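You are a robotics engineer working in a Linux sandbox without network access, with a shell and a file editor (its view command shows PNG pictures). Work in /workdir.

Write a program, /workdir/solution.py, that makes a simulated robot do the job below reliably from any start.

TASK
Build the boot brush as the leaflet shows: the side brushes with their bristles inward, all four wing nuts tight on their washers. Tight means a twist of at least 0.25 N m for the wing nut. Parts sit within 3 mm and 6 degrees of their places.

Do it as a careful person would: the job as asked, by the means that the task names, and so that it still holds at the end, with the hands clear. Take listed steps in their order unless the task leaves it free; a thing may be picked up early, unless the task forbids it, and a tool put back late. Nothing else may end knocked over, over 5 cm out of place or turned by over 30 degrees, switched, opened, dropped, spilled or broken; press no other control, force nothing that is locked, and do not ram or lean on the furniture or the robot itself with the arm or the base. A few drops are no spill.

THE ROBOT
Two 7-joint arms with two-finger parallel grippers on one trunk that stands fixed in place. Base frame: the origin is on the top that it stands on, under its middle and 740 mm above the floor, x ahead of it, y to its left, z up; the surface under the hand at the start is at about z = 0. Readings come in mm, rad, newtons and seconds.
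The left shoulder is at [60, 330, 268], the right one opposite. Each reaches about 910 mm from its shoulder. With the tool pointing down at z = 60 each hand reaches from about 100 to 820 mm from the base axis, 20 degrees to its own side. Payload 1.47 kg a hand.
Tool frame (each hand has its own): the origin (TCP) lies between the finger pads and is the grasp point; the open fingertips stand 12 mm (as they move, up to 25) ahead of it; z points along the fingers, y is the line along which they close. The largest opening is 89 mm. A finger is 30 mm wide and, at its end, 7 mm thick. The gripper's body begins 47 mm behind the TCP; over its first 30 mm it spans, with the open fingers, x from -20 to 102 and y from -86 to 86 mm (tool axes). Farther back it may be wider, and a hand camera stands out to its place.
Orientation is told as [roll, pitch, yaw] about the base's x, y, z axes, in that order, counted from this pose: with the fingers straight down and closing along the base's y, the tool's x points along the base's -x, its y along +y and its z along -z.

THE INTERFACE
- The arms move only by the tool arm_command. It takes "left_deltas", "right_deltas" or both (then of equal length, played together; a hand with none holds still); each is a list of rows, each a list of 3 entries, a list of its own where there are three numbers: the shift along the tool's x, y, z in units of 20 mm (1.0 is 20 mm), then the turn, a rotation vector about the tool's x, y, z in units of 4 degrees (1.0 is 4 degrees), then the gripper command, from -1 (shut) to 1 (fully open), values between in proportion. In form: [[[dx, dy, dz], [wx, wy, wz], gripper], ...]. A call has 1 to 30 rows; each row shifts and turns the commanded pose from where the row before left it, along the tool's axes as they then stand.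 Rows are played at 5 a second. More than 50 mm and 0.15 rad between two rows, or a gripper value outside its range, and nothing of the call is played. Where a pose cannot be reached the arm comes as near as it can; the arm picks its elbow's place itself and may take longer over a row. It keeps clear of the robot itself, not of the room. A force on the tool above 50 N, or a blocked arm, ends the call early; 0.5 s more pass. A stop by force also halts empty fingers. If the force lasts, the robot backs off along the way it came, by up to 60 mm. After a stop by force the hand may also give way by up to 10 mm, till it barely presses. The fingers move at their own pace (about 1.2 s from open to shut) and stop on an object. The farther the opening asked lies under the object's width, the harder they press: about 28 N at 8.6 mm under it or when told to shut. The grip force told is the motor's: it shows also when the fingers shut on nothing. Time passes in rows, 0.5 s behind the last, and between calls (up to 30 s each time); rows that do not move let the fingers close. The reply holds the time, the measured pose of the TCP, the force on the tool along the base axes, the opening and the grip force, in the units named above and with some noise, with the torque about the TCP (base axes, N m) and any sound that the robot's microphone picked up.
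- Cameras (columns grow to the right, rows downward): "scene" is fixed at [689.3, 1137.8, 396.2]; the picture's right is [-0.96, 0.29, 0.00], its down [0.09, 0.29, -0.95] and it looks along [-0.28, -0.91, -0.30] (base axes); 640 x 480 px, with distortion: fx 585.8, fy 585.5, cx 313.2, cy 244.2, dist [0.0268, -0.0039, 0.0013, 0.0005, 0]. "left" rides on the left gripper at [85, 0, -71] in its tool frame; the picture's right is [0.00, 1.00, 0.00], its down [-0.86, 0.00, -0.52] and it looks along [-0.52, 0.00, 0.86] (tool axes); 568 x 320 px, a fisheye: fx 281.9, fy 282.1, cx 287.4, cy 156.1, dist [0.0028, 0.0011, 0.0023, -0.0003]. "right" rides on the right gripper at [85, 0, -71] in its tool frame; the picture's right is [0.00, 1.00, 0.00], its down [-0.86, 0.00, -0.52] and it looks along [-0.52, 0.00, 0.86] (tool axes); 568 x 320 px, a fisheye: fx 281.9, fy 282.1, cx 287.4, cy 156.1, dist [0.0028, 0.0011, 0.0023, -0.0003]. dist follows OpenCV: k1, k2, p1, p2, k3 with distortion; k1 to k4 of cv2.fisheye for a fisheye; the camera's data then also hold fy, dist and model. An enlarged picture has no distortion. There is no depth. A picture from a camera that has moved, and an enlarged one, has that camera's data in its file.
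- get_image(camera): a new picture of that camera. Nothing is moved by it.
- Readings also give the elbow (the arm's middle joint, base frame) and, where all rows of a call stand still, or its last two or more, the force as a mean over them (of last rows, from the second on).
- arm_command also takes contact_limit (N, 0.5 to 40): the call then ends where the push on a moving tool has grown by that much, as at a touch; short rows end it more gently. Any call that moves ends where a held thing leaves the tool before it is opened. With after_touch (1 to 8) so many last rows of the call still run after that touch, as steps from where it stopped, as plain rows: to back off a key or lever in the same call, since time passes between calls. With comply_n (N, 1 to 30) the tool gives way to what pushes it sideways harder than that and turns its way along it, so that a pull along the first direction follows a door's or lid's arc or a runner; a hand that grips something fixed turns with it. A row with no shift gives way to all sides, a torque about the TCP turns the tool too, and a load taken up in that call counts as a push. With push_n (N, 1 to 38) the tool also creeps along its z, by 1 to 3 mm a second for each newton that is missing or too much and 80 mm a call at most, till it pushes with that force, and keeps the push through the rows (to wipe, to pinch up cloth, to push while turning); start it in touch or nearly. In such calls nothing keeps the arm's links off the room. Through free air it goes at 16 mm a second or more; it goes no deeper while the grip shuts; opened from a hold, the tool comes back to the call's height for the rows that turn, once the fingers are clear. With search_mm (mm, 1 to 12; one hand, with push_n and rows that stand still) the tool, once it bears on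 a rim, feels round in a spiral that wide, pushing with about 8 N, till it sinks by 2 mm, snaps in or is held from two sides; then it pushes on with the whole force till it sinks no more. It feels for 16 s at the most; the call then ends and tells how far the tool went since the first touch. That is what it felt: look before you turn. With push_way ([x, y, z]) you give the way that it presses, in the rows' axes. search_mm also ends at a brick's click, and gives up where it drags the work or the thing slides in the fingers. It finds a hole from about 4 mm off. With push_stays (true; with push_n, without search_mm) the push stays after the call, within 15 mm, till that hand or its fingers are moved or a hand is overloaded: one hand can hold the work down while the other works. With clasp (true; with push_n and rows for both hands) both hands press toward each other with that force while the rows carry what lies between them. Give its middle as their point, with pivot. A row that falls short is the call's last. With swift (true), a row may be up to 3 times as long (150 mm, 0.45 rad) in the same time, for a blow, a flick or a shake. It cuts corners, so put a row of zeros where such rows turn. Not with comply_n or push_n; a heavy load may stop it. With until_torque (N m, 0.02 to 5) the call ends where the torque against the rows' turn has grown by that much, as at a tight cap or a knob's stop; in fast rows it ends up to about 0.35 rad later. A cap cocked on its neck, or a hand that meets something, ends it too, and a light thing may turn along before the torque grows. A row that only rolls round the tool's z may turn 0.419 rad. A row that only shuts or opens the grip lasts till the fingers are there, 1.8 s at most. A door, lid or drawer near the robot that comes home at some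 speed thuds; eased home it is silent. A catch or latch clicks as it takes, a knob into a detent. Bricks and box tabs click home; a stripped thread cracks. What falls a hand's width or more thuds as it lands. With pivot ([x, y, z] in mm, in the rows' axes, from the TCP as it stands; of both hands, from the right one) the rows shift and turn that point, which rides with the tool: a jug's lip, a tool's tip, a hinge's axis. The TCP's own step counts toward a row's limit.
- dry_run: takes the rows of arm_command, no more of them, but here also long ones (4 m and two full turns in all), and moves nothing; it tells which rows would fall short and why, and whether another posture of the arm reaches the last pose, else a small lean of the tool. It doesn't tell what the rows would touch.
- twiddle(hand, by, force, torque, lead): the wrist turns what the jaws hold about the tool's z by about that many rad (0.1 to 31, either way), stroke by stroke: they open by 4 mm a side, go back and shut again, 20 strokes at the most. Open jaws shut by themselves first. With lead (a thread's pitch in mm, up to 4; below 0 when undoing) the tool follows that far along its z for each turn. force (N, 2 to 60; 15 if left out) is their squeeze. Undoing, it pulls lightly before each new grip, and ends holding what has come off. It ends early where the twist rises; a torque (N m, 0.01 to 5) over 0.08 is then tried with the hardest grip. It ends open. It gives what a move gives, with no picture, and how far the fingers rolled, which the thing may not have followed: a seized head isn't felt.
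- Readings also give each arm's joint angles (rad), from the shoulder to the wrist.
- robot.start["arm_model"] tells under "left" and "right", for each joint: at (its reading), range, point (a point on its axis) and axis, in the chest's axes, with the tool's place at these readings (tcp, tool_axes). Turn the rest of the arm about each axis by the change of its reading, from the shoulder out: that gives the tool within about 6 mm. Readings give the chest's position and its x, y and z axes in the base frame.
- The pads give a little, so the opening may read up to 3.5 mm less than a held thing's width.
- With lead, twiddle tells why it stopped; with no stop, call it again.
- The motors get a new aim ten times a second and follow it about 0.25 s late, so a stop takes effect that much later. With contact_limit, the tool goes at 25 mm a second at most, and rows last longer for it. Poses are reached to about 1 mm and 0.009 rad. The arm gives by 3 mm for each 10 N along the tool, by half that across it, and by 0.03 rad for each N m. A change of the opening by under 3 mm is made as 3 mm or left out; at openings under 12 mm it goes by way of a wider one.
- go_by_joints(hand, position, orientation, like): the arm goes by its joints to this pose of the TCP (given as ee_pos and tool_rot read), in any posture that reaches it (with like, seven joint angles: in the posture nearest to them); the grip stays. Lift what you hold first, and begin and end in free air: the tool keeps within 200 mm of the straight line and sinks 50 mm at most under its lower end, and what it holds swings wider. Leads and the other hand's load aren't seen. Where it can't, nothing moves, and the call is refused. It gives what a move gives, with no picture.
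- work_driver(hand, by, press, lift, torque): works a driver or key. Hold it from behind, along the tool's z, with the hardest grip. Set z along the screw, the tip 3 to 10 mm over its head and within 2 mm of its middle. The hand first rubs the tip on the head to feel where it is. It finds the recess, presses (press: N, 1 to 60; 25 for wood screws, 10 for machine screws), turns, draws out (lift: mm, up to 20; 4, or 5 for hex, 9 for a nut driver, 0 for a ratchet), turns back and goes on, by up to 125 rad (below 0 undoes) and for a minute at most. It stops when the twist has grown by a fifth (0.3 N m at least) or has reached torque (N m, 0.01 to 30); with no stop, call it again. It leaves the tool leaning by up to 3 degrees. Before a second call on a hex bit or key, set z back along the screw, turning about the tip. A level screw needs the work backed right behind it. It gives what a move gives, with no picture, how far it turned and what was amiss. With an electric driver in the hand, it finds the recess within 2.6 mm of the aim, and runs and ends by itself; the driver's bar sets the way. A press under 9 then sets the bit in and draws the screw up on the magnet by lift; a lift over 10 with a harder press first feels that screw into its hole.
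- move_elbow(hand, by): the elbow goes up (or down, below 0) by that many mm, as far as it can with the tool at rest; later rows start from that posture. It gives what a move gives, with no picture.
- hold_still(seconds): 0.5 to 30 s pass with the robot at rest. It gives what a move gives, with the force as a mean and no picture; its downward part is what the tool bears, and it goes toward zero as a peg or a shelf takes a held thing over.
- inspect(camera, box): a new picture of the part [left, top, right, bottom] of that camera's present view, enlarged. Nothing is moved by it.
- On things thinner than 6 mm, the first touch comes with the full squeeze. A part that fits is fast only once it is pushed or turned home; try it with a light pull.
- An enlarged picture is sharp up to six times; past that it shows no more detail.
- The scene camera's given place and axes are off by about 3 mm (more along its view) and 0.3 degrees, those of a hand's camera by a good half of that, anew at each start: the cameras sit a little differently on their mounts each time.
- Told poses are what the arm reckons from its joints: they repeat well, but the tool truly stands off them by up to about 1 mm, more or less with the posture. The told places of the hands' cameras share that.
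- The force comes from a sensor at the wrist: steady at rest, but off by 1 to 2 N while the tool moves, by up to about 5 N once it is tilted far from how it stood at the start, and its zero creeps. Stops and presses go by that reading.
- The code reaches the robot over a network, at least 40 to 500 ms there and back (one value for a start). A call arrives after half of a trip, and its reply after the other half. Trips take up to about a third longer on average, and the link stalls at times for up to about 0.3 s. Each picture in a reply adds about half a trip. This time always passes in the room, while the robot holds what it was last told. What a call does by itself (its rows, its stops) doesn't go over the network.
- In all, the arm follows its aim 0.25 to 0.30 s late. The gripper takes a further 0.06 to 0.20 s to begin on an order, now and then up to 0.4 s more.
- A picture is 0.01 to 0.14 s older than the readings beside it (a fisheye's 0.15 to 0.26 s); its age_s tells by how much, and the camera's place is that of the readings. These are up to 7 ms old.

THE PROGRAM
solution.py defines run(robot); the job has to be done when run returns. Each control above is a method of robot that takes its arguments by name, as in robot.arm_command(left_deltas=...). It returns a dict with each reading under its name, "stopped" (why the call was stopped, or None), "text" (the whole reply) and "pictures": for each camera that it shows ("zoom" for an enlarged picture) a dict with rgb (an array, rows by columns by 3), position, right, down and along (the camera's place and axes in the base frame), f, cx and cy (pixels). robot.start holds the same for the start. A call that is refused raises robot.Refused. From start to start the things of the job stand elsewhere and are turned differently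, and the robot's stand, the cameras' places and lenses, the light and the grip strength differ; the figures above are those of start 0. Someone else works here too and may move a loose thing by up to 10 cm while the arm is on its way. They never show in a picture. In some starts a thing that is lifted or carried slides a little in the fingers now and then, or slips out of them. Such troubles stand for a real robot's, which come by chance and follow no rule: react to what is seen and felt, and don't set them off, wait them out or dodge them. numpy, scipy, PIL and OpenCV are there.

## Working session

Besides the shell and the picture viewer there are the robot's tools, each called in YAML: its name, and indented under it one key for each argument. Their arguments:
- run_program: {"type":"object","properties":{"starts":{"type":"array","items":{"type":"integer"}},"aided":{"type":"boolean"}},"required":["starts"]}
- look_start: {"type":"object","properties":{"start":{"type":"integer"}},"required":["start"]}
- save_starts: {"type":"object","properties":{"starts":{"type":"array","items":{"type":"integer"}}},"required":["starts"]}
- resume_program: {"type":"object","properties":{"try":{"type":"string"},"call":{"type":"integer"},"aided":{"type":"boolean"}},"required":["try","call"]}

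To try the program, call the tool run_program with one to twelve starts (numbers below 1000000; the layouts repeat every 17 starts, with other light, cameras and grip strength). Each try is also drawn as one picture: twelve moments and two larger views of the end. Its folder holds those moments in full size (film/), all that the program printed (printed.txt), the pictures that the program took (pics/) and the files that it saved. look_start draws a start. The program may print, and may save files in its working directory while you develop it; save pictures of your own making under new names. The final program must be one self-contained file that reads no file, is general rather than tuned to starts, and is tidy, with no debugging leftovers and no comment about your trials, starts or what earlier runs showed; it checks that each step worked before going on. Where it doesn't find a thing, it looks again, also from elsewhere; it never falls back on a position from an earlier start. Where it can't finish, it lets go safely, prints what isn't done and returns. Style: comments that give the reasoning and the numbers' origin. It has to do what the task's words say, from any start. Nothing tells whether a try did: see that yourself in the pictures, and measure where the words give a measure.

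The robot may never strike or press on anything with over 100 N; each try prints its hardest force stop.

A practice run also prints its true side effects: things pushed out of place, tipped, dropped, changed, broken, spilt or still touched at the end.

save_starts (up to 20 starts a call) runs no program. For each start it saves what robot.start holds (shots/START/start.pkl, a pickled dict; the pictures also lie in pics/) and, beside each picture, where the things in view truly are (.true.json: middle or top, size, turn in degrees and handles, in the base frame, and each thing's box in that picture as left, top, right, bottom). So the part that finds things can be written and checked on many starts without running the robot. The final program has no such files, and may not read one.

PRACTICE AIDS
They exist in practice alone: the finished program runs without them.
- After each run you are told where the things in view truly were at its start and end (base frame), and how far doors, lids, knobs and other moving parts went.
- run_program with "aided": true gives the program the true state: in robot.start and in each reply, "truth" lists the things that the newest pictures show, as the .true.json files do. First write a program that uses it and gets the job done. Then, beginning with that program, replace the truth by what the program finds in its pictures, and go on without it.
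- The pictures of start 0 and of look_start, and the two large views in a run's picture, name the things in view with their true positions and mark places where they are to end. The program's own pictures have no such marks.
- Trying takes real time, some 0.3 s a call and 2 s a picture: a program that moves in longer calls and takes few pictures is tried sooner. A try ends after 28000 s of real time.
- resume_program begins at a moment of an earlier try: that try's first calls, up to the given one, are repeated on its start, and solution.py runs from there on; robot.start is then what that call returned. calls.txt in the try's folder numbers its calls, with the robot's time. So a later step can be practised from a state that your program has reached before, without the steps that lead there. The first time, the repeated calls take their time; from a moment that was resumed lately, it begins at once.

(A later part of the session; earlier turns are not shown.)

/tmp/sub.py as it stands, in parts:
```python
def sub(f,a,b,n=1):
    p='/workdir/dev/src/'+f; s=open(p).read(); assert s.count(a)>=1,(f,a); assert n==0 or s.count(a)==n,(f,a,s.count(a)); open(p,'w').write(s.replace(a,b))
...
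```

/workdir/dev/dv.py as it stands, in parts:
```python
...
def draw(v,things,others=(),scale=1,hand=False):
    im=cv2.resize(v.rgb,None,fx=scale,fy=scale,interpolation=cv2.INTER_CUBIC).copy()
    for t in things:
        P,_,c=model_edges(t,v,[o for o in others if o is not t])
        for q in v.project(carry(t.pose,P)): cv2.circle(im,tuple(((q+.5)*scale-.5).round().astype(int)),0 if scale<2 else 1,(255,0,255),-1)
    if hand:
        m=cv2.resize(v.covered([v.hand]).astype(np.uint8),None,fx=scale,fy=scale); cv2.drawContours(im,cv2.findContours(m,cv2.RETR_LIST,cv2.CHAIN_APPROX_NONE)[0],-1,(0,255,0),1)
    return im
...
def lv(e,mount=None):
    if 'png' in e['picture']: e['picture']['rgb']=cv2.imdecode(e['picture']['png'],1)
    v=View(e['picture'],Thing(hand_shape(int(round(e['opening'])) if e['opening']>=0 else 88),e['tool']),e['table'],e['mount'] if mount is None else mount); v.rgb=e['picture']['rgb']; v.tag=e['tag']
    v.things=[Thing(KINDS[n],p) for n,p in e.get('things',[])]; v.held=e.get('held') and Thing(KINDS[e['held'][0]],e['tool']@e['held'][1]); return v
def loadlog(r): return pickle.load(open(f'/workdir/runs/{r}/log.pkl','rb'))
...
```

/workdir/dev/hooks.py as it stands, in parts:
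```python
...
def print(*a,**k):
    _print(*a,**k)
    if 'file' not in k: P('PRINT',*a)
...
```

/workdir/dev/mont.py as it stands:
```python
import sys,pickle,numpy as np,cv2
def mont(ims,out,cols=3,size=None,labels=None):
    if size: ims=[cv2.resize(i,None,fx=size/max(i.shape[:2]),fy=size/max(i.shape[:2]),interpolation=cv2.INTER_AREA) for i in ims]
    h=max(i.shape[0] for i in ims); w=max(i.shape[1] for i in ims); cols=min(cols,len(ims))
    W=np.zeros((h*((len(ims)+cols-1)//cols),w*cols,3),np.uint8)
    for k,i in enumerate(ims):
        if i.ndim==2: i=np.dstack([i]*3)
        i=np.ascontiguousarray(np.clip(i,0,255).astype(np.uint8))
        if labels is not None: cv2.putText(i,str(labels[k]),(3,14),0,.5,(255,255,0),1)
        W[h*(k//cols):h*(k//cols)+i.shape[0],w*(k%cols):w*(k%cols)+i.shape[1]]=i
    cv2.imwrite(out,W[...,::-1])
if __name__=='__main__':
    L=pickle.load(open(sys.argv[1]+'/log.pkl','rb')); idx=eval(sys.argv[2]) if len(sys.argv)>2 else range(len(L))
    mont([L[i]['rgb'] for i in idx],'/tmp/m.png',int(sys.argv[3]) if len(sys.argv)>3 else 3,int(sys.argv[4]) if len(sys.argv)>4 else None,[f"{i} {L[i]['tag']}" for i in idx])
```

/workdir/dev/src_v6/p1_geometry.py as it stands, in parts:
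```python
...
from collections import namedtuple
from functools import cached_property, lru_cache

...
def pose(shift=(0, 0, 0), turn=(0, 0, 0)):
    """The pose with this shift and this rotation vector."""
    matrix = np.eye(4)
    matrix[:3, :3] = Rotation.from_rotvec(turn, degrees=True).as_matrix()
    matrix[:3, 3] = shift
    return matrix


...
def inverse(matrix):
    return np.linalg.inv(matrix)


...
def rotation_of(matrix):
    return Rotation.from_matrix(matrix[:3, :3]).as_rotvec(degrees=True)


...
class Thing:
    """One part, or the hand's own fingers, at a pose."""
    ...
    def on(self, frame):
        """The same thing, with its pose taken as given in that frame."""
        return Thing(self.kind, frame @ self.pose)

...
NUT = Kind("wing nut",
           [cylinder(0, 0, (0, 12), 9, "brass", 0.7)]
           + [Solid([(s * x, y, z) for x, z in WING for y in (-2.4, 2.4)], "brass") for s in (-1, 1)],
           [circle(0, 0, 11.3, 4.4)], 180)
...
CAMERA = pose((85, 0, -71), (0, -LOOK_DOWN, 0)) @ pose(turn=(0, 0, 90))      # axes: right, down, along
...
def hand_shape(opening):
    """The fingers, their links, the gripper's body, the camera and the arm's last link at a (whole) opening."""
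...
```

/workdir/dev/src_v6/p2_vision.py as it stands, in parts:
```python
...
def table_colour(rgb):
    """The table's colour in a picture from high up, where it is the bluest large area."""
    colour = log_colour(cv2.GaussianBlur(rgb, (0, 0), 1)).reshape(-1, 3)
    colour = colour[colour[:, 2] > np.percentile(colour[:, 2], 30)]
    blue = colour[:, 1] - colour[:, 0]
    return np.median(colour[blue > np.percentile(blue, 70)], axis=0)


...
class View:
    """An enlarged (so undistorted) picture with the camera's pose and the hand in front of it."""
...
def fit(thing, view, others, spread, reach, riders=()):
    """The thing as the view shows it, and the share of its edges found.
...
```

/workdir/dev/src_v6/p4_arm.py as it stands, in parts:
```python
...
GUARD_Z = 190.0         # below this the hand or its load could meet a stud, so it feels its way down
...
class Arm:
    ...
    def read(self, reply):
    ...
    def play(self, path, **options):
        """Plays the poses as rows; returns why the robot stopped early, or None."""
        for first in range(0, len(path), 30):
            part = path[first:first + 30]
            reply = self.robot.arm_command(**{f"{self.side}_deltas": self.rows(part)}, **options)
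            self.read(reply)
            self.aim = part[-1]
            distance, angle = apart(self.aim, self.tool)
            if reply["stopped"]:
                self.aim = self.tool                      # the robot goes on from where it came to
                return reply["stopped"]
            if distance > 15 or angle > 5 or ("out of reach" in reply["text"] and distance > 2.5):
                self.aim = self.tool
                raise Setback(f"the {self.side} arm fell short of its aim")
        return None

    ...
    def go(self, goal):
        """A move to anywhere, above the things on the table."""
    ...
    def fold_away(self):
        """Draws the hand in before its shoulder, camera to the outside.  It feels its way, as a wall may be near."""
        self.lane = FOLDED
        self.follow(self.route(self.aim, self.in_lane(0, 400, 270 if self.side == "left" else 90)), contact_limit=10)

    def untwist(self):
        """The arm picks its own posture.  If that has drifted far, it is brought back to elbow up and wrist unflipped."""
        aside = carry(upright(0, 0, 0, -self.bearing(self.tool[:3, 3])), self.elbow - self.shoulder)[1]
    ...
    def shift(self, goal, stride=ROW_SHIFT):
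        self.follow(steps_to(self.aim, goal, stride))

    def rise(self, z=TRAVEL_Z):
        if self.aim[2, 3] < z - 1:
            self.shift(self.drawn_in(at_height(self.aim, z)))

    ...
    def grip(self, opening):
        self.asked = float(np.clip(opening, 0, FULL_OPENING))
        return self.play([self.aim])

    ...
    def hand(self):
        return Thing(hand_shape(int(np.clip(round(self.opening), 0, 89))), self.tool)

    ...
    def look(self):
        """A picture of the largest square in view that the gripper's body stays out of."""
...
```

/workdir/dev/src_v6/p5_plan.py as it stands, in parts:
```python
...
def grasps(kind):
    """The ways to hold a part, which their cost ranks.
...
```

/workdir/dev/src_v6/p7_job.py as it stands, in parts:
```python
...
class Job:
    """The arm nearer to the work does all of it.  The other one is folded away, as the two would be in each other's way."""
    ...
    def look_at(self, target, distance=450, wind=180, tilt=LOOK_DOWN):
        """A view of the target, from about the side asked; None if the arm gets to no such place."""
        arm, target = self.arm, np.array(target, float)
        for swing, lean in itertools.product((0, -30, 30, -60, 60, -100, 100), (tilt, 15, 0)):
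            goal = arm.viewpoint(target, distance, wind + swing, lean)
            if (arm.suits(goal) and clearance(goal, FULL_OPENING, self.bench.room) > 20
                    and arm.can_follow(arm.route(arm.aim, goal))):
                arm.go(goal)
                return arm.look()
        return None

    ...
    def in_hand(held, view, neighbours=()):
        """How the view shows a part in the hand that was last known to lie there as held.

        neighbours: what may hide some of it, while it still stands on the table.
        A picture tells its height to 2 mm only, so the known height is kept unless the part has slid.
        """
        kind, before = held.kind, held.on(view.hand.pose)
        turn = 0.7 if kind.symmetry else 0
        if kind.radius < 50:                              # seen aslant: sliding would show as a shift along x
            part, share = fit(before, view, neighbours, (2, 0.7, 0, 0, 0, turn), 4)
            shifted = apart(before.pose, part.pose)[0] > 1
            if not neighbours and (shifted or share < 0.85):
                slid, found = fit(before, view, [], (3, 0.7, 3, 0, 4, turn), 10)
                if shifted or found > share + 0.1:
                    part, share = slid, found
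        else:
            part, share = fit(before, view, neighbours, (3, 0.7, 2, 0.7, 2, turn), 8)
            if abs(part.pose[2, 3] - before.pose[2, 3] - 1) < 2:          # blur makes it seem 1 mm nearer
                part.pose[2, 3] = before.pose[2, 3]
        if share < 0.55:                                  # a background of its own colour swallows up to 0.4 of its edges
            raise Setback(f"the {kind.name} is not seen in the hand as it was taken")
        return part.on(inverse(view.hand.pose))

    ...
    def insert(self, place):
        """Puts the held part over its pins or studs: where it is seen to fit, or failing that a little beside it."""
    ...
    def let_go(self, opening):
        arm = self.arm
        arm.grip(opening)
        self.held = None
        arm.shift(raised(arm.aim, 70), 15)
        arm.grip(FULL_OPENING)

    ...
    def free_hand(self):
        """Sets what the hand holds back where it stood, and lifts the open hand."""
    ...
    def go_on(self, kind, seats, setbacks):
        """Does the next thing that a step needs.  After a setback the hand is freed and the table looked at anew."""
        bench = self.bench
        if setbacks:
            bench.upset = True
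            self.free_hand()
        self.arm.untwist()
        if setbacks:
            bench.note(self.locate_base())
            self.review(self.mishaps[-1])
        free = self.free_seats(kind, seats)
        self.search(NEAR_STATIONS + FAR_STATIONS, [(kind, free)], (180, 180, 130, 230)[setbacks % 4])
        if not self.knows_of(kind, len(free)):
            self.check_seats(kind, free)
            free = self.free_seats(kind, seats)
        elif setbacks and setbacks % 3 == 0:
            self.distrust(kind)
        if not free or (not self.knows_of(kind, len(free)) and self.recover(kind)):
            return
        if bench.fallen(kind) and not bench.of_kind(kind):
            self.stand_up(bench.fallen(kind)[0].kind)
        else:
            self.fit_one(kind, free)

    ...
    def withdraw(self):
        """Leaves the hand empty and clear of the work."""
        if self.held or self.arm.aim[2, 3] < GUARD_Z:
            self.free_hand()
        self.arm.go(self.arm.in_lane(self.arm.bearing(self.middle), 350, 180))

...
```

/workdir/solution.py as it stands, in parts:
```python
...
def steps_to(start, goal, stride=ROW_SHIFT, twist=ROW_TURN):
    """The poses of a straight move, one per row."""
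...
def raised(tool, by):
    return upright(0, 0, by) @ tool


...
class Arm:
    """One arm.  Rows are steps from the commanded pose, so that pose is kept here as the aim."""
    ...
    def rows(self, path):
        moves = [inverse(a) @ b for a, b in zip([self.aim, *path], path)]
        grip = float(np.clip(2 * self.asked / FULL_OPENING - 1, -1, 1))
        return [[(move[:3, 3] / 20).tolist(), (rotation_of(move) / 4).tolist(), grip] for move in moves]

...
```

View /workdir/runs/041_start117/film.png

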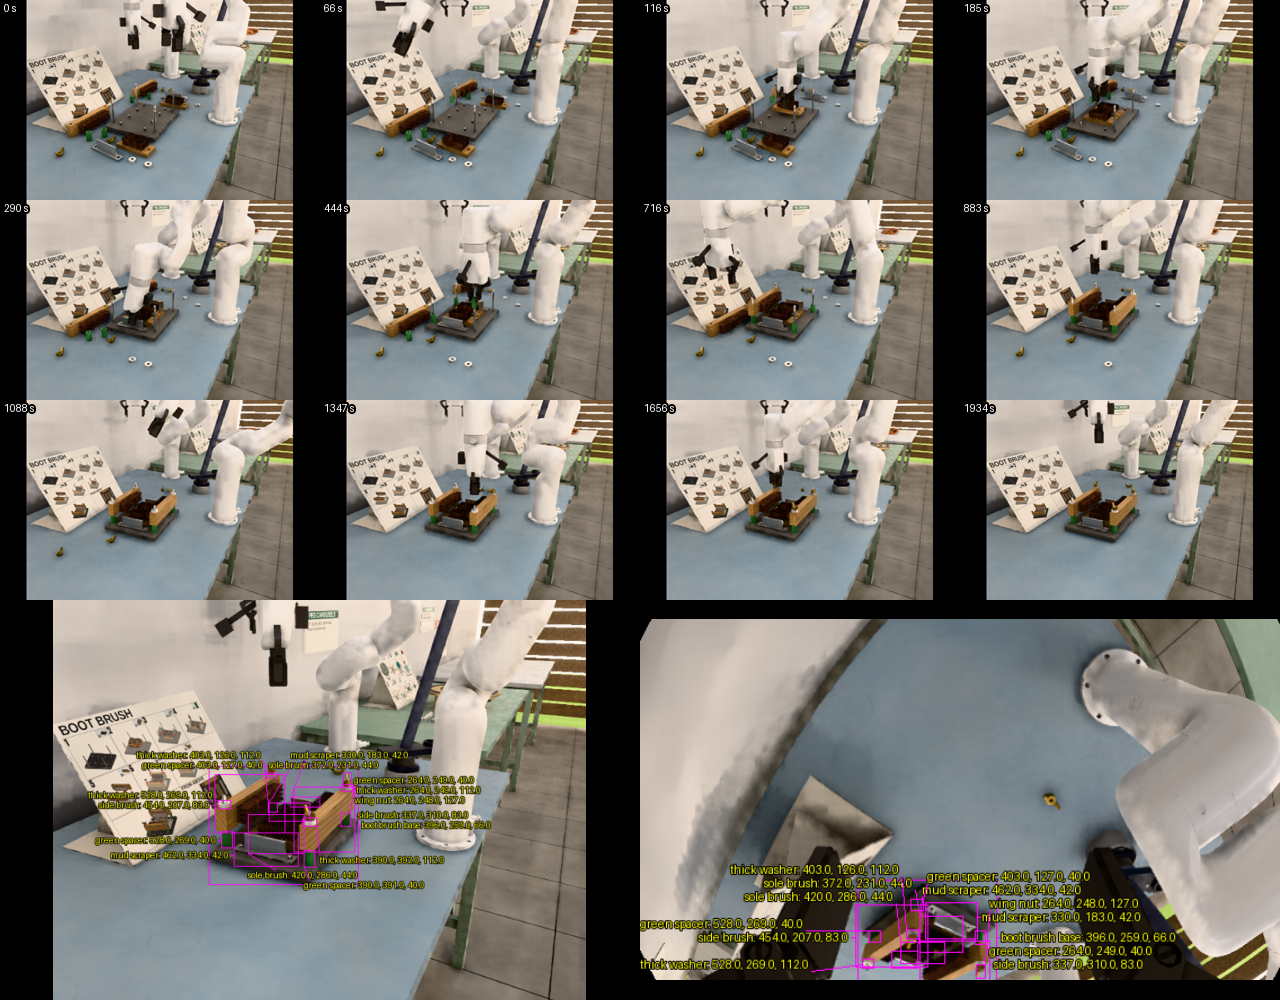

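```bash
cd /workdir; ls runs/041_start117; tail -62 runs/041_start117/calls.txt | sed 's/ s / /;s/arm_command/A/' | tr '\n' '|'; echo; ls runs/041_start117/pics | sort -n | tail -8
```

```text
calls.txt
film
film.png
pics
printed.txt
solution.py
1035 1843.0 A|1036 1846.6 A|1037 1847.7 A|1038 1849.6 A|1039 1852.0 A|1040 1853.8 hold_still|1041 1856.0 A|1042 1857.9 A|1043 1860.0 A|1044 1860.1 dry_run|1045 1866.8 A|1046 1867.7 A|1047 1867.8 inspect|1048 1877.2 dry_run|1049 1881.3 A|1050 1881.4 inspect|1051 1883.4 dry_run|1052 1883.5 dry_run|1053 1883.8 dry_run|1054 1883.9 dry_run|1055 1884.0 dry_run|1056 1884.2 dry_run|1057 1884.3 dry_run|1058 1884.4 dry_run|1059 1884.6 dry_run|1060 1884.7 dry_run|1061 1884.8 dry_run|1062 1885.0 dry_run|1063 1885.1 dry_run|1064 1891.8 A|1065 1893.4 hold_still|1066 1894.3 A|1067 1895.2 A|1068 1896.8 hold_still|1069 1897.7 A|1070 1898.6 A|1071 1900.3 hold_still|1072 1901.2 A|1073 1902.0 A|1074 1903.7 hold_still|1075 1904.5 A|1076 1905.4 A|1077 1907.0 hold_still|1078 1907.9 A|1079 1908.8 A|1080 1910.5 hold_still|1081 1911.3 A|1082 1912.3 A|1083 1914.1 hold_still|1084 1915.0 A|1085 1915.8 A|1086 1917.5 hold_still|1087 1918.4 A|1088 1919.3 A|1089 1921.0 hold_still|1090 1921.8 A|1091 1922.8 A|1092 1924.4 hold_still|1093 1925.3 A|1094 1926.2 A|1095 1932.8 A|1096 1934.1 A|
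1082_zoom.json
1082_zoom.png
1101_zoom.json
1101_zoom.png
1114_zoom.json
1114_zoom.png
1117_zoom.json
1117_zoom.png
```

```bash
cd /workdir && cat dev/src/p*.py > solution.py; cat >> solution.py <<'E'

def run(robot):
    print(robot.start['text'][:900])
    a=Arm(robot,'left') if 'arm_model' in robot.start else None
    r=robot.arm_command(left_deltas=a.rows(steps_to(a.aim,raised(a.aim,70),15))); print([l for l in r['text'].split('\n') if not l.startswith(('right','chest'))])
E
```

```text
(no output)
```

resume_program:
  try: "041_start117"
  call: 1064

```text
start 117: the program ran to its end; ended at 1893 s after 1 calls; force stops 0; side effects: none; picture: runs/042_start117/film.png
truly, at the start (base frame, mm): boot brush base middle [396.0, 259.0, 66.0], turned -131.0 degrees; sole brush middle [474.0, 446.0, 22.0], turned -138.0 degrees; mud scraper middle [574.0, 443.0, 20.0], turned -142.0 degrees; side brush middle [608.0, 235.0, 25.0], turned 43.0 degrees; sole brush middle [214.0, 140.0, 22.0], turned -130.0 degrees; mud scraper middle [193.0, 64.0, 20.0], turned -136.0 degrees; side brush middle [299.0, -70.0, 25.0], turned 44.0 degrees; green spacer middle [571.0, 335.0, 18.0], turned -126.0 degrees; thick washer middle [456.0, 547.0, 4.0], turned -128.0 degrees; green spacer middle [628.0, 343.0, 18.0], turned -141.0 degrees; thick washer middle [500.0, 509.0, 4.0], turned -96.0 degrees; green spacer middle [406.0, 41.0, 18.0], turned -140.0 degrees; thick washer middle [102.0, 172.0, 4.0], turned -148.0 degrees; green spacer middle [312.0, 25.0, 18.0], turned -150.0 degrees; thick washer middle [125.0, 69.0, 4.0], turned -134.0 degrees; wing nut middle [551.0, 379.0, 11.0], turned -149.0 degrees
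truly, at the end (base frame, mm): boot brush base middle [396.0, 259.0, 66.0], turned -131.0 degrees; sole brush middle [420.0, 286.0, 44.0], turned -131.0 degrees; mud scraper middle [462.0, 334.0, 42.0], turned -131.0 degrees; side brush middle [337.0, 310.0, 83.0], turned -131.0 degrees; sole brush middle [372.0, 231.0, 44.0], turned -131.0 degrees; mud scraper middle [330.0, 183.0, 42.0], turned -131.0 degrees; side brush middle [454.0, 207.0, 83.0], turned 49.0 degrees; green spacer middle [403.0, 127.0, 40.0], turned -170.0 degrees; thick washer middle [528.0, 269.0, 112.0], turned -63.0 degrees; green spacer middle [264.0, 249.0, 40.0], turned 152.0 degrees; thick washer middle [403.0, 126.0, 112.0], turned -137.0 degrees; green spacer middle [528.0, 269.0, 40.0], turned -119.0 degrees; thick washer middle [390.0, 392.0, 112.0], turned -39.0 degrees; green spacer middle [390.0, 391.0, 40.0], turned -50.0 degrees; thick washer middle [264.0, 249.0, 112.0], turned -86.0 degrees; wing nut middle [264.0, 248.0, 127.0], turned -112.0 degrees
time_s: 1891.8
left_ee_pos: [159.5, -115.2, 244.9]
left_tool_rot: [-0.005, -0.259, -0.625]
left_wrist_force: [0.9, -0.8, 0.2]
left_torque: [0.13, 0.12, 0.0]
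left_opening: 88.8
left_gripper_force: 0.0
left_joint angles: [1.452, -0.187, -0.026, 2.251, -0.237, 0.904, -2.211]
left_elbow: [60.9, 332.9, 566.0]
left hand out of reach, approached as far as the arm can: row 30 (row 30: the arm would meet the other arm; short by 16.0 mm and 0.035 rad)
right_ee_pos: [299.5, -330.1, 401.3]
right_tool_rot: [0.0, 0.0, 1.569]
right_wrist_force: [-0.4, 0.7, 0.2]
right_torque: [-0.12, -0.02, 0.0]
right_opening: 88.8
right_gripper_force: 0.0
right_joint angles: [-0.878, -0.899, 0.422, 2.145, 0.34, 1.836, 1.061]
right_elbow: [-51.0, -163.0, 487.9]
left joints allow a turn about the tool's z of: [0.873, -0.873]
chest position: [0.1, 0.0, 268.1]
chest axes: [[1.0, 0.0, 0.0], [0.0, 1.0, 0.0], [0.0, 0.0, 1.0]]
['time_s: 1892.6', 'left_ee_pos: [159.3, -114.9, 252.4]', 'left_tool_rot: [-0.009, -0.26, -0.625]', 'left_wrist_force: [1.0, -0.7, 0.0]', 'left_torque: [0.13, 0.13, -0.01]', 'left_opening: 88.8', 'left_gripper_force: 0.0', 'left_joint angles: [1.452, -0.195, -0.024, 2.239, -0.232, 0.923, -2.215]', 'left_elbow: [61.1, 335.9, 566.0]', 'left hand out of reach, approached as far as the arm can: row 1 (row 1: the arm would meet the other arm; short by 7.0 mm and 0.0 rad)', "left joints allow a turn about the tool's z of: [0.873, -0.873]"]
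```

```bash
cd /workdir && cat > /tmp/e.py <<'E'
exec(open('/tmp/sub.py').read())
sub('p4_arm.py','''270 if self.side == "left" else 90)), contact_limit=10)
''','''270 if self.side == "left" else 90)), contact_limit=10)
        with suppress(self.robot.Refused):                # an elbow that is fully up does not stick out toward the other arm
            self.read(self.robot.move_elbow(hand=self.side, by=150))
''')
sub('p1_geometry.py','from functools','from contextlib import suppress\nfrom functools')
f='p7_job.py'
sub(f,'''        arm.shift(raised(arm.aim, 70), 15)
        arm.grip(FULL''','''        if arm.aim[2, 3] < GUARD_Z:
            arm.shift(raised(arm.aim, 70), 15)
        arm.grip(FULL''')
sub(f,'''        if self.held or self.arm.aim[2, 3] < GUARD_Z:
            self.free_hand()
        self.arm.go(''','''        self.free_hand()
        self.arm.go(''')
E
python3 /tmp/e.py; cat dev/src/p*.py > solution.py; cat >> solution.py <<'E'

def run(robot):
    j=Job(robot); j.arm.rise(350); j.idle.rise(350)
    me=robot.move_elbow
    class R:
        Refused=robot.Refused
        def __getattr__(s,n): return getattr(robot,n)
        def move_elbow(s,**k):
            print(j.idle.elbow)
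            try: r=me(**k)
            except robot.Refused as e: print('REF',e); raise
            print(r['right_elbow'],r['right_ee_pos'],r['stopped'],[l for l in r['text'].split('\n') if not l.startswith(('left_','right_','chest','time','right joints'))]); return r
    j.idle.robot=R(); j.idle.fold_away()
E
```

```text
(no output)
```

run_program:
  starts: [117,118,0,7]
  aided: true

```text
start 117: the program ran to its end; ended at 23 s after 4 calls; force stops 0; side effects: none; picture: runs/043_start117/film.png
truly, at the start (base frame, mm): boot brush base middle [396.0, 259.0, 66.0], turned -131.0 degrees; sole brush middle [474.0, 446.0, 22.0], turned -138.0 degrees; mud scraper middle [574.0, 443.0, 20.0], turned -142.0 degrees; side brush middle [608.0, 235.0, 25.0], turned 43.0 degrees; sole brush middle [214.0, 140.0, 22.0], turned -130.0 degrees; mud scraper middle [193.0, 64.0, 20.0], turned -136.0 degrees; side brush middle [299.0, -70.0, 25.0], turned 44.0 degrees; green spacer middle [571.0, 335.0, 18.0], turned -126.0 degrees; thick washer middle [456.0, 547.0, 4.0], turned -128.0 degrees; green spacer middle [628.0, 343.0, 18.0], turned -141.0 degrees; thick washer middle [500.0, 509.0, 4.0], turned -96.0 degrees; green spacer middle [406.0, 41.0, 18.0], turned -140.0 degrees; thick washer middle [102.0, 172.0, 4.0], turned -148.0 degrees; green spacer middle [312.0, 25.0, 18.0], turned -150.0 degrees; thick washer middle [125.0, 69.0, 4.0], turned -134.0 degrees; wing nut middle [551.0, 379.0, 11.0], turned -149.0 degrees
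truly, at the end (base frame, mm): boot brush base middle [396.0, 259.0, 66.0], turned -131.0 degrees; sole brush middle [474.0, 446.0, 22.0], turned -138.0 degrees; mud scraper middle [574.0, 443.0, 20.0], turned -142.0 degrees; side brush middle [608.0, 235.0, 25.0], turned 43.0 degrees; sole brush middle [214.0, 140.0, 22.0], turned -130.0 degrees; mud scraper middle [193.0, 64.0, 20.0], turned -136.0 degrees; side brush middle [299.0, -70.0, 25.0], turned 44.0 degrees; green spacer middle [571.0, 335.0, 18.0], turned -126.0 degrees; thick washer middle [456.0, 547.0, 4.0], turned -128.0 degrees; green spacer middle [628.0, 343.0, 18.0], turned -141.0 degrees; thick washer middle [500.0, 509.0, 4.0], turned -96.0 degrees; green spacer middle [406.0, 41.0, 18.0], turned -140.0 degrees; thick washer middle [102.0, 172.0, 4.0], turned -148.0 degrees; green spacer middle [312.0, 25.0, 18.0], turned -150.0 degrees; thick washer middle [125.0, 69.0, 4.0], turned -134.0 degrees; wing nut middle [551.0, 379.0, 11.0], turned -149.0 degrees
[ -47.1 -157.9  486.1]
[-92.9, -256.8, 513.1] [300.0, -329.5, 401.4] None ['right hand out of reach, approached as far as the arm can: row 1']

start 118: the program ran to its end; ended at 28 s after 5 calls; force stops 0; side effects: none; picture: runs/043_start118/film.png
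truly, at the start (base frame, mm): boot brush base middle [407.0, 230.0, 66.0], turned -135.0 degrees; sole brush middle [498.0, 430.0, 22.0], turned -127.0 degrees; mud scraper middle [529.0, 498.0, 20.0], turned -139.0 degrees; side brush middle [689.0, 320.0, 25.0], turned 49.0 degrees; sole brush middle [188.0, 164.0, 22.0], turned -144.0 degrees; mud scraper middle [180.0, 68.0, 20.0], turned -128.0 degrees; side brush middle [379.0, -114.0, 25.0], turned 80.0 degrees; green spacer middle [588.0, 200.0, 18.0], turned -139.0 degrees; thick washer middle [572.0, 544.0, 4.0], turned -160.0 degrees; green spacer middle [597.0, 380.0, 18.0], turned -140.0 degrees; thick washer middle [533.0, 587.0, 4.0], turned -105.0 degrees; green spacer middle [253.0, 92.0, 18.0], turned -108.0 degrees; thick washer middle [77.0, 124.0, 4.0], turned -169.0 degrees; green spacer middle [320.0, 7.0, 18.0], turned -116.0 degrees; thick washer middle [133.0, 32.0, 4.0], turned -111.0 degrees; wing nut middle [709.0, 462.0, 11.0], turned -136.0 degrees
truly, at the end (base frame, mm): boot brush base middle [407.0, 230.0, 66.0], turned -135.0 degrees; sole brush middle [498.0, 430.0, 22.0], turned -127.0 degrees; mud scraper middle [529.0, 498.0, 20.0], turned -139.0 degrees; side brush middle [689.0, 320.0, 25.0], turned 49.0 degrees; sole brush middle [188.0, 164.0, 22.0], turned -144.0 degrees; mud scraper middle [180.0, 68.0, 20.0], turned -128.0 degrees; side brush middle [379.0, -114.0, 25.0], turned 80.0 degrees; green spacer middle [588.0, 200.0, 18.0], turned -139.0 degrees; thick washer middle [572.0, 544.0, 4.0], turned -160.0 degrees; green spacer middle [597.0, 380.0, 18.0], turned -140.0 degrees; thick washer middle [533.0, 587.0, 4.0], turned -105.0 degrees; green spacer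 middle [253.0, 92.0, 18.0], turned -108.0 degrees; thick washer middle [77.0, 124.0, 4.0], turned -169.0 degrees; green spacer middle [320.0, 7.0, 18.0], turned -116.0 degrees; thick washer middle [133.0, 32.0, 4.0], turned -111.0 degrees; wing nut middle [709.0, 462.0, 11.0], turned -136.0 degrees
[ -42.9 -153.2  484.2]
[-88.0, -238.9, 509.9] [300.3, -330.5, 399.7] None ['right hand out of reach, approached as far as the arm can: row 1']

start 0: the program ran to its end; ended at 27 s after 5 calls; force stops 0; side effects: none; picture: runs/043_start0/film.png
truly, at the start (base frame, mm): boot brush base middle [407.0, 230.0, 66.0], turned -135.0 degrees; sole brush middle [540.0, 398.0, 22.0], turned -136.0 degrees; mud scraper middle [571.0, 452.0, 20.0], turned -132.0 degrees; side brush middle [701.0, 326.0, 25.0], turned 46.0 degrees; sole brush middle [249.0, 109.0, 22.0], turned -129.0 degrees; mud scraper middle [117.0, 125.0, 20.0], turned -133.0 degrees; side brush middle [317.0, -91.0, 25.0], turned 41.0 degrees; green spacer middle [587.0, 189.0, 18.0], turned -129.0 degrees; thick washer middle [506.0, 547.0, 4.0], turned -132.0 degrees; green spacer middle [626.0, 331.0, 18.0], turned -157.0 degrees; thick washer middle [606.0, 528.0, 4.0], turned -127.0 degrees; green spacer middle [435.0, 40.0, 18.0], turned -122.0 degrees; thick washer middle [107.0, 50.0, 4.0], turned -125.0 degrees; green spacer middle [281.0, -5.0, 18.0], turned -111.0 degrees; thick washer middle [145.0, 172.0, 4.0], turned -157.0 degrees; wing nut middle [708.0, 455.0, 11.0], turned -122.0 degrees
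truly, at the end (base frame, mm): boot brush base middle [407.0, 230.0, 66.0], turned -135.0 degrees; sole brush middle [540.0, 398.0, 22.0], turned -136.0 degrees; mud scraper middle [571.0, 452.0, 20.0], turned -132.0 degrees; side brush middle [701.0, 326.0, 25.0], turned 46.0 degrees; sole brush middle [249.0, 109.0, 22.0], turned -129.0 degrees; mud scraper middle [117.0, 125.0, 20.0], turned -133.0 degrees; side brush middle [317.0, -91.0, 25.0], turned 41.0 degrees; green spacer middle [587.0, 189.0, 18.0], turned -129.0 degrees; thick washer middle [506.0, 547.0, 4.0], turned -132.0 degrees; green spacer middle [626.0, 331.0, 18.0], turned -157.0 degrees; thick washer middle [606.0, 528.0, 4.0], turned -127.0 degrees; green spacer middle [435.0, 40.0, 18.0], turned -122.0 degrees; thick washer middle [107.0, 50.0, 4.0], turned -125.0 degrees; green spacer middle [281.0, -5.0, 18.0], turned -111.0 degrees; thick washer middle [145.0, 172.0, 4.0], turned -157.0 degrees; wing nut middle [708.0, 455.0, 11.0], turned -122.0 degrees
[ -43.9 -153.   484. ]
[-89.0, -240.0, 509.1] [300.1, -330.7, 399.2] None ['right hand out of reach, approached as far as the arm can: row 1']

start 7: the program ran to its end; ended at 26 s after 4 calls; force stops 0; side effects: none; picture: runs/043_start7/film.png
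truly, at the start (base frame, mm): boot brush base middle [382.0, 247.0, 66.0], turned -135.0 degrees; sole brush middle [517.0, 390.0, 22.0], turned -146.0 degrees; mud scraper middle [543.0, 475.0, 20.0], turned -130.0 degrees; side brush middle [673.0, 306.0, 25.0], turned 47.0 degrees; sole brush middle [223.0, 131.0, 22.0], turned -126.0 degrees; mud scraper middle [159.0, 80.0, 20.0], turned -137.0 degrees; side brush middle [337.0, -38.0, 25.0], turned 44.0 degrees; green spacer middle [592.0, 318.0, 18.0], turned -127.0 degrees; thick washer middle [497.0, 571.0, 4.0], turned -121.0 degrees; green spacer middle [638.0, 382.0, 18.0], turned -144.0 degrees; thick washer middle [613.0, 520.0, 4.0], turned -141.0 degrees; green spacer middle [433.0, 97.0, 18.0], turned -150.0 degrees; thick washer middle [79.0, 86.0, 4.0], turned -129.0 degrees; green spacer middle [267.0, 32.0, 18.0], turned -132.0 degrees; thick washer middle [188.0, -11.0, 4.0], turned -140.0 degrees; wing nut middle [675.0, 460.0, 11.0], turned -142.0 degrees
truly, at the end (base frame, mm): boot brush base middle [382.0, 247.0, 66.0], turned -135.0 degrees; sole brush middle [517.0, 390.0, 22.0], turned -146.0 degrees; mud scraper middle [543.0, 475.0, 20.0], turned -130.0 degrees; side brush middle [673.0, 306.0, 25.0], turned 47.0 degrees; sole brush middle [223.0, 131.0, 22.0], turned -126.0 degrees; mud scraper middle [159.0, 80.0, 20.0], turned -137.0 degrees; side brush middle [337.0, -38.0, 25.0], turned 44.0 degrees; green spacer middle [592.0, 318.0, 18.0], turned -127.0 degrees; thick washer middle [497.0, 571.0, 4.0], turned -121.0 degrees; green spacer middle [638.0, 382.0, 18.0], turned -144.0 degrees; thick washer middle [613.0, 520.0, 4.0], turned -141.0 degrees; green spacer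 middle [433.0, 97.0, 18.0], turned -150.0 degrees; thick washer middle [79.0, 86.0, 4.0], turned -129.0 degrees; green spacer middle [267.0, 32.0, 18.0], turned -132.0 degrees; thick washer middle [188.0, -11.0, 4.0], turned -140.0 degrees; wing nut middle [675.0, 460.0, 11.0], turned -142.0 degrees
[ -25.8 -132.   472.9]
[-102.0, -315.9, 517.1] [300.5, -330.0, 400.5] None ['right hand out of reach, approached as far as the arm can: row 1']
```

```bash
cd /workdir && cat > /tmp/e.py <<'E'
exec(open('/tmp/sub.py').read())
sub('p7_job.py','''                arm.go(goal)
                return arm.look()
''','''                with suppress(Setback):                   # near the other arm, a move may fall short where its dry run did not
                    arm.go(goal)
                    return arm.look()
''')
E
python3 /tmp/e.py; cat > dev/before_setback.py <<'E'
import sys,glob,cv2; sys.path.insert(0,'/workdir/dev')
from mont import mont
ims=[];lab=[]
for r in sys.argv[1:]:
    C=[l.split() for l in open(f'/workdir/runs/{r}/calls.txt')]; F=sorted(glob.glob(f'/workdir/runs/{r}/pics/*_zoom.png'),key=lambda f:int(f.split('/')[-1].split('_')[0])); n=-1
    for i,c in enumerate(C[:-1]):
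        if c[-1]=='inspect':
            n+=1
            if C[i+1][-1]=='hold_still':
                for k in(n-1,n): ims.append(cv2.imread(F[k])[...,::-1]); lab.append(f'{r[9:]} {c[0]} {k}')
mont(ims,'/tmp/m.png',4,320,lab)
E
python3 dev/before_setback.py 041_start117 041_start118 041_start122
```

```text
(no output)
```

View /tmp/m.png

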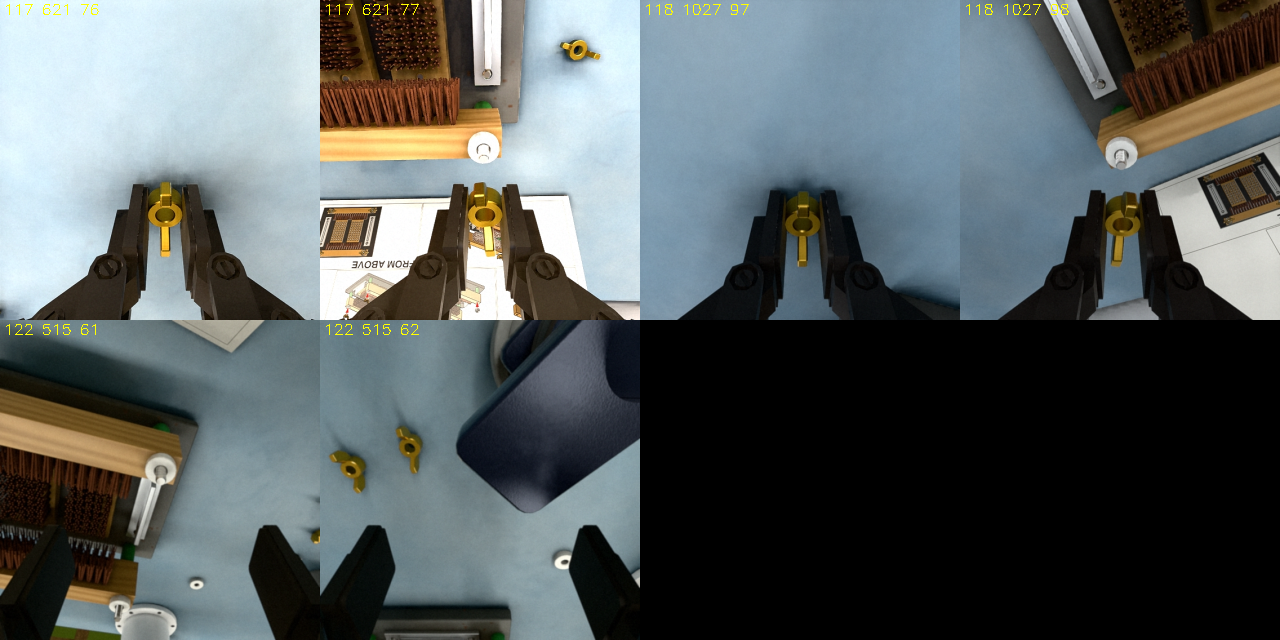

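```bash
cd /workdir && cat > /tmp/a.py <<'E'
import sys,glob,cv2,json; sys.path.insert(0,'/workdir/dev')
from mont import mont
ims=[];lab=[]
for r,which in (('041_start122',0),('041_start117',0),('041_start119',0),('041_start120',0)):
    C=[l.split() for l in open(f'/workdir/runs/{r}/calls.txt')]; F=sorted(glob.glob(f'/workdir/runs/{r}/pics/*_zoom.png'),key=lambda f:int(f.split('/')[-1].split('_')[0])); n=-1
    for i,c in enumerate(C):
        n+=c[-1]=='inspect'
        if c[-1]=='hold_still':
            print(r,[(x[0],x[1],x[-1][:4]) for x in C[i-7:i+1]])
            for k in(n,n+2,n+3): ims.append(cv2.imread(F[k])[...,::-1]); lab.append(f'{r[9:]} {c[0]} {k}')
            break
mont(ims,'/tmp/m.png',6,240,lab)
print(json.load(open(F[5][:-3]+'json')).keys())
E
python3 /tmp/a.py
```

```text
041_start122 [('373', '595.8', 'insp'), ('374', '598.2', 'arm_'), ('375', '600.9', 'arm_'), ('376', '601.9', 'arm_'), ('377', '602.9', 'arm_'), ('378', '604.0', 'arm_'), ('379', '605.9', 'arm_'), ('380', '607.5', 'hold')]
041_start117 [('320', '521.1', 'insp'), ('321', '523.1', 'arm_'), ('322', '525.8', 'arm_'), ('323', '526.8', 'arm_'), ('324', '527.9', 'arm_'), ('325', '529.0', 'arm_'), ('326', '530.8', 'arm_'), ('327', '532.4', 'hold')]
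041_start119 [('756', '1145.9', 'arm_'), ('757', '1149.3', 'arm_'), ('758', '1150.3', 'arm_'), ('759', '1151.3', 'arm_'), ('760', '1152.3', 'arm_'), ('761', '1154.3', 'arm_'), ('762', '1155.7', 'arm_'), ('763', '1157.2', 'hold')]
041_start120 [('151', '265.3', 'insp'), ('152', '268.3', 'arm_'), ('153', '271.6', 'arm_'), ('154', '272.8', 'arm_'), ('155', '273.9', 'arm_'), ('156', '276.3', 'arm_'), ('157', '277.6', 'arm_'), ('158', '279.3', 'hold')]
dict_keys(['position', 'right', 'down', 'along', 'f', 'cx', 'cy', 'age_s'])
```

View /tmp/m.png

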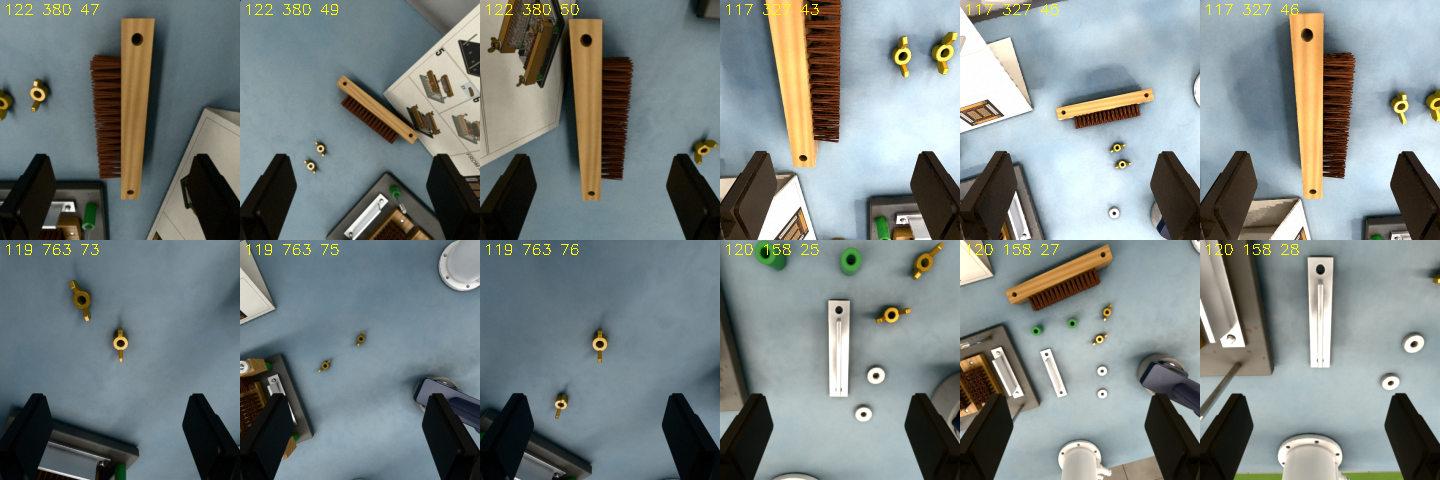

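```bash
cd /workdir && cat > /tmp/e.py <<'E'
exec(open('/tmp/sub.py').read())
sub('p7_job.py','''(3, 0.7, 3, 0, 4, turn), 10)
''','''(3, 0.7, 3, 0, 4, 8 * turn), 10)          # a round hub may also roll
''')
E
python3 /tmp/e.py; cat > dev/rawpics.py <<'E'
exec(open('/workdir/dev/dv.py').read())
import json
def raw(r,k,opening=88):
    F=sorted(glob.glob(f'/workdir/runs/{r}/pics/*_zoom.png'),key=lambda f:int(f.split('/')[-1].split('_')[0]))
    p=json.load(open(F[k][:-3]+'json')); p['rgb']=cv2.imread(F[k])[...,::-1].copy(); C=np.eye(4); C[:3]=np.c_[p['right'],p['down'],p['along'],p['position']]
    v=View(p,Thing(hand_shape(opening),C@inverse(CAMERA)),table_colour(cv2.imread(F[0])[...,::-1].copy()),np.zeros(6)); v.rgb=p['rgb']; return v
E
cat > /tmp/a.py <<'E'
exec(open('/workdir/dev/rawpics.py').read())
ims=[]
for r,k in(('041_start117',77),('041_start118',98)):
    a,b=raw(r,k-1,18),raw(r,k,18); h=Job.in_hand(Thing(NUT,inverse(grasps(NUT)[0].tool)),a,[a.hand]); print(h.pose[:3,3])
    try: g=Job.in_hand(h,b); d=inverse(h.pose)@g.pose; print(d[:3,3],rotation_of(d),fit(h.on(b.hand.pose),b,[],(3,.7,3,0,4,5.6),10)[1]); ims.append(draw(b,[g.on(b.hand.pose)],scale=2)[600:960,400:760])
    except Setback as e: print(e)
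mont(ims,'/tmp/m.png',2,360,['',''])
# all logged sightings of held nuts: old against new
import collections; D=[]
for r in sorted(glob.glob('/workdir/runs/03[126]_start*')):
    for e in loadlog(r.split('/')[-1]):
        if e['tag']=='sight' and e['held'][0]=='wing nut':
            v=lv(e); h=Thing(NUT,e['held'][1])
            try: d=inverse(h.pose)@Job.in_hand(h,v).pose; D.append([*d[:3,3],*rotation_of(d)])
            except Setback: print('fail',r)
D=np.array(D); print(len(D)); print(D[np.abs(D).max(1)>1.2])
E
python3 /tmp/a.py
```

```text
[ 3.96  2.05 27.8 ]
[ 0.46  0.07 -0.19] [-0.   -0.32  7.05] 0.9416058394160584
[-2.74  0.94 27.8 ]
[-1.45 -0.05  1.36] [  0.    -1.15 -10.51] 0.8695652173913043Traceback (most recent call last):
  File "/tmp/a.py", line 11, in <module>
    for e in loadlog(r.split('/')[-1]):
             ~~~~~~~^^^^^^^^^^^^^^^^^^
  File "<string>", line 30, in loadlog
FileNotFoundError: [Errno 2] No such file or directory: '/workdir/runs/031_start49/log.pkl'
```

View /tmp/m.png

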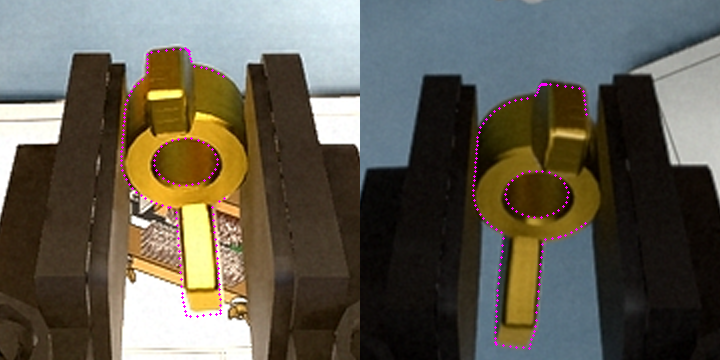

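```bash
cd /workdir && sed -i "s#for r in sorted(glob.glob('/workdir/runs/03\[126\]_start\*')):#for r in [f[:-8] for f in sorted(glob.glob('/workdir/runs/03[26]_start*/log.pkl'))]:#" /tmp/a.py && python3 /tmp/a.py | tail -n +5; cat dev/src/p*.py > solution.py && python3 -m py_compile solution.py; awk 'length>130{print FILENAME": "FNR": "length}' solution.py; cp -r dev/src dev/src_v7; cp solution.py dev/final_044.py; md5sum solution.py; df -h /workdir | tail -1
```

```text
61
[[ 0.08 -0.42  0.    0.   -0.   -2.06]
 [ 1.13  0.1  -1.24  0.    3.34  0.77]]
11015a11bc3820393bff7787e7c91bec  solution.py
/dev/vda        252G  9.8G   72G  13% /
```

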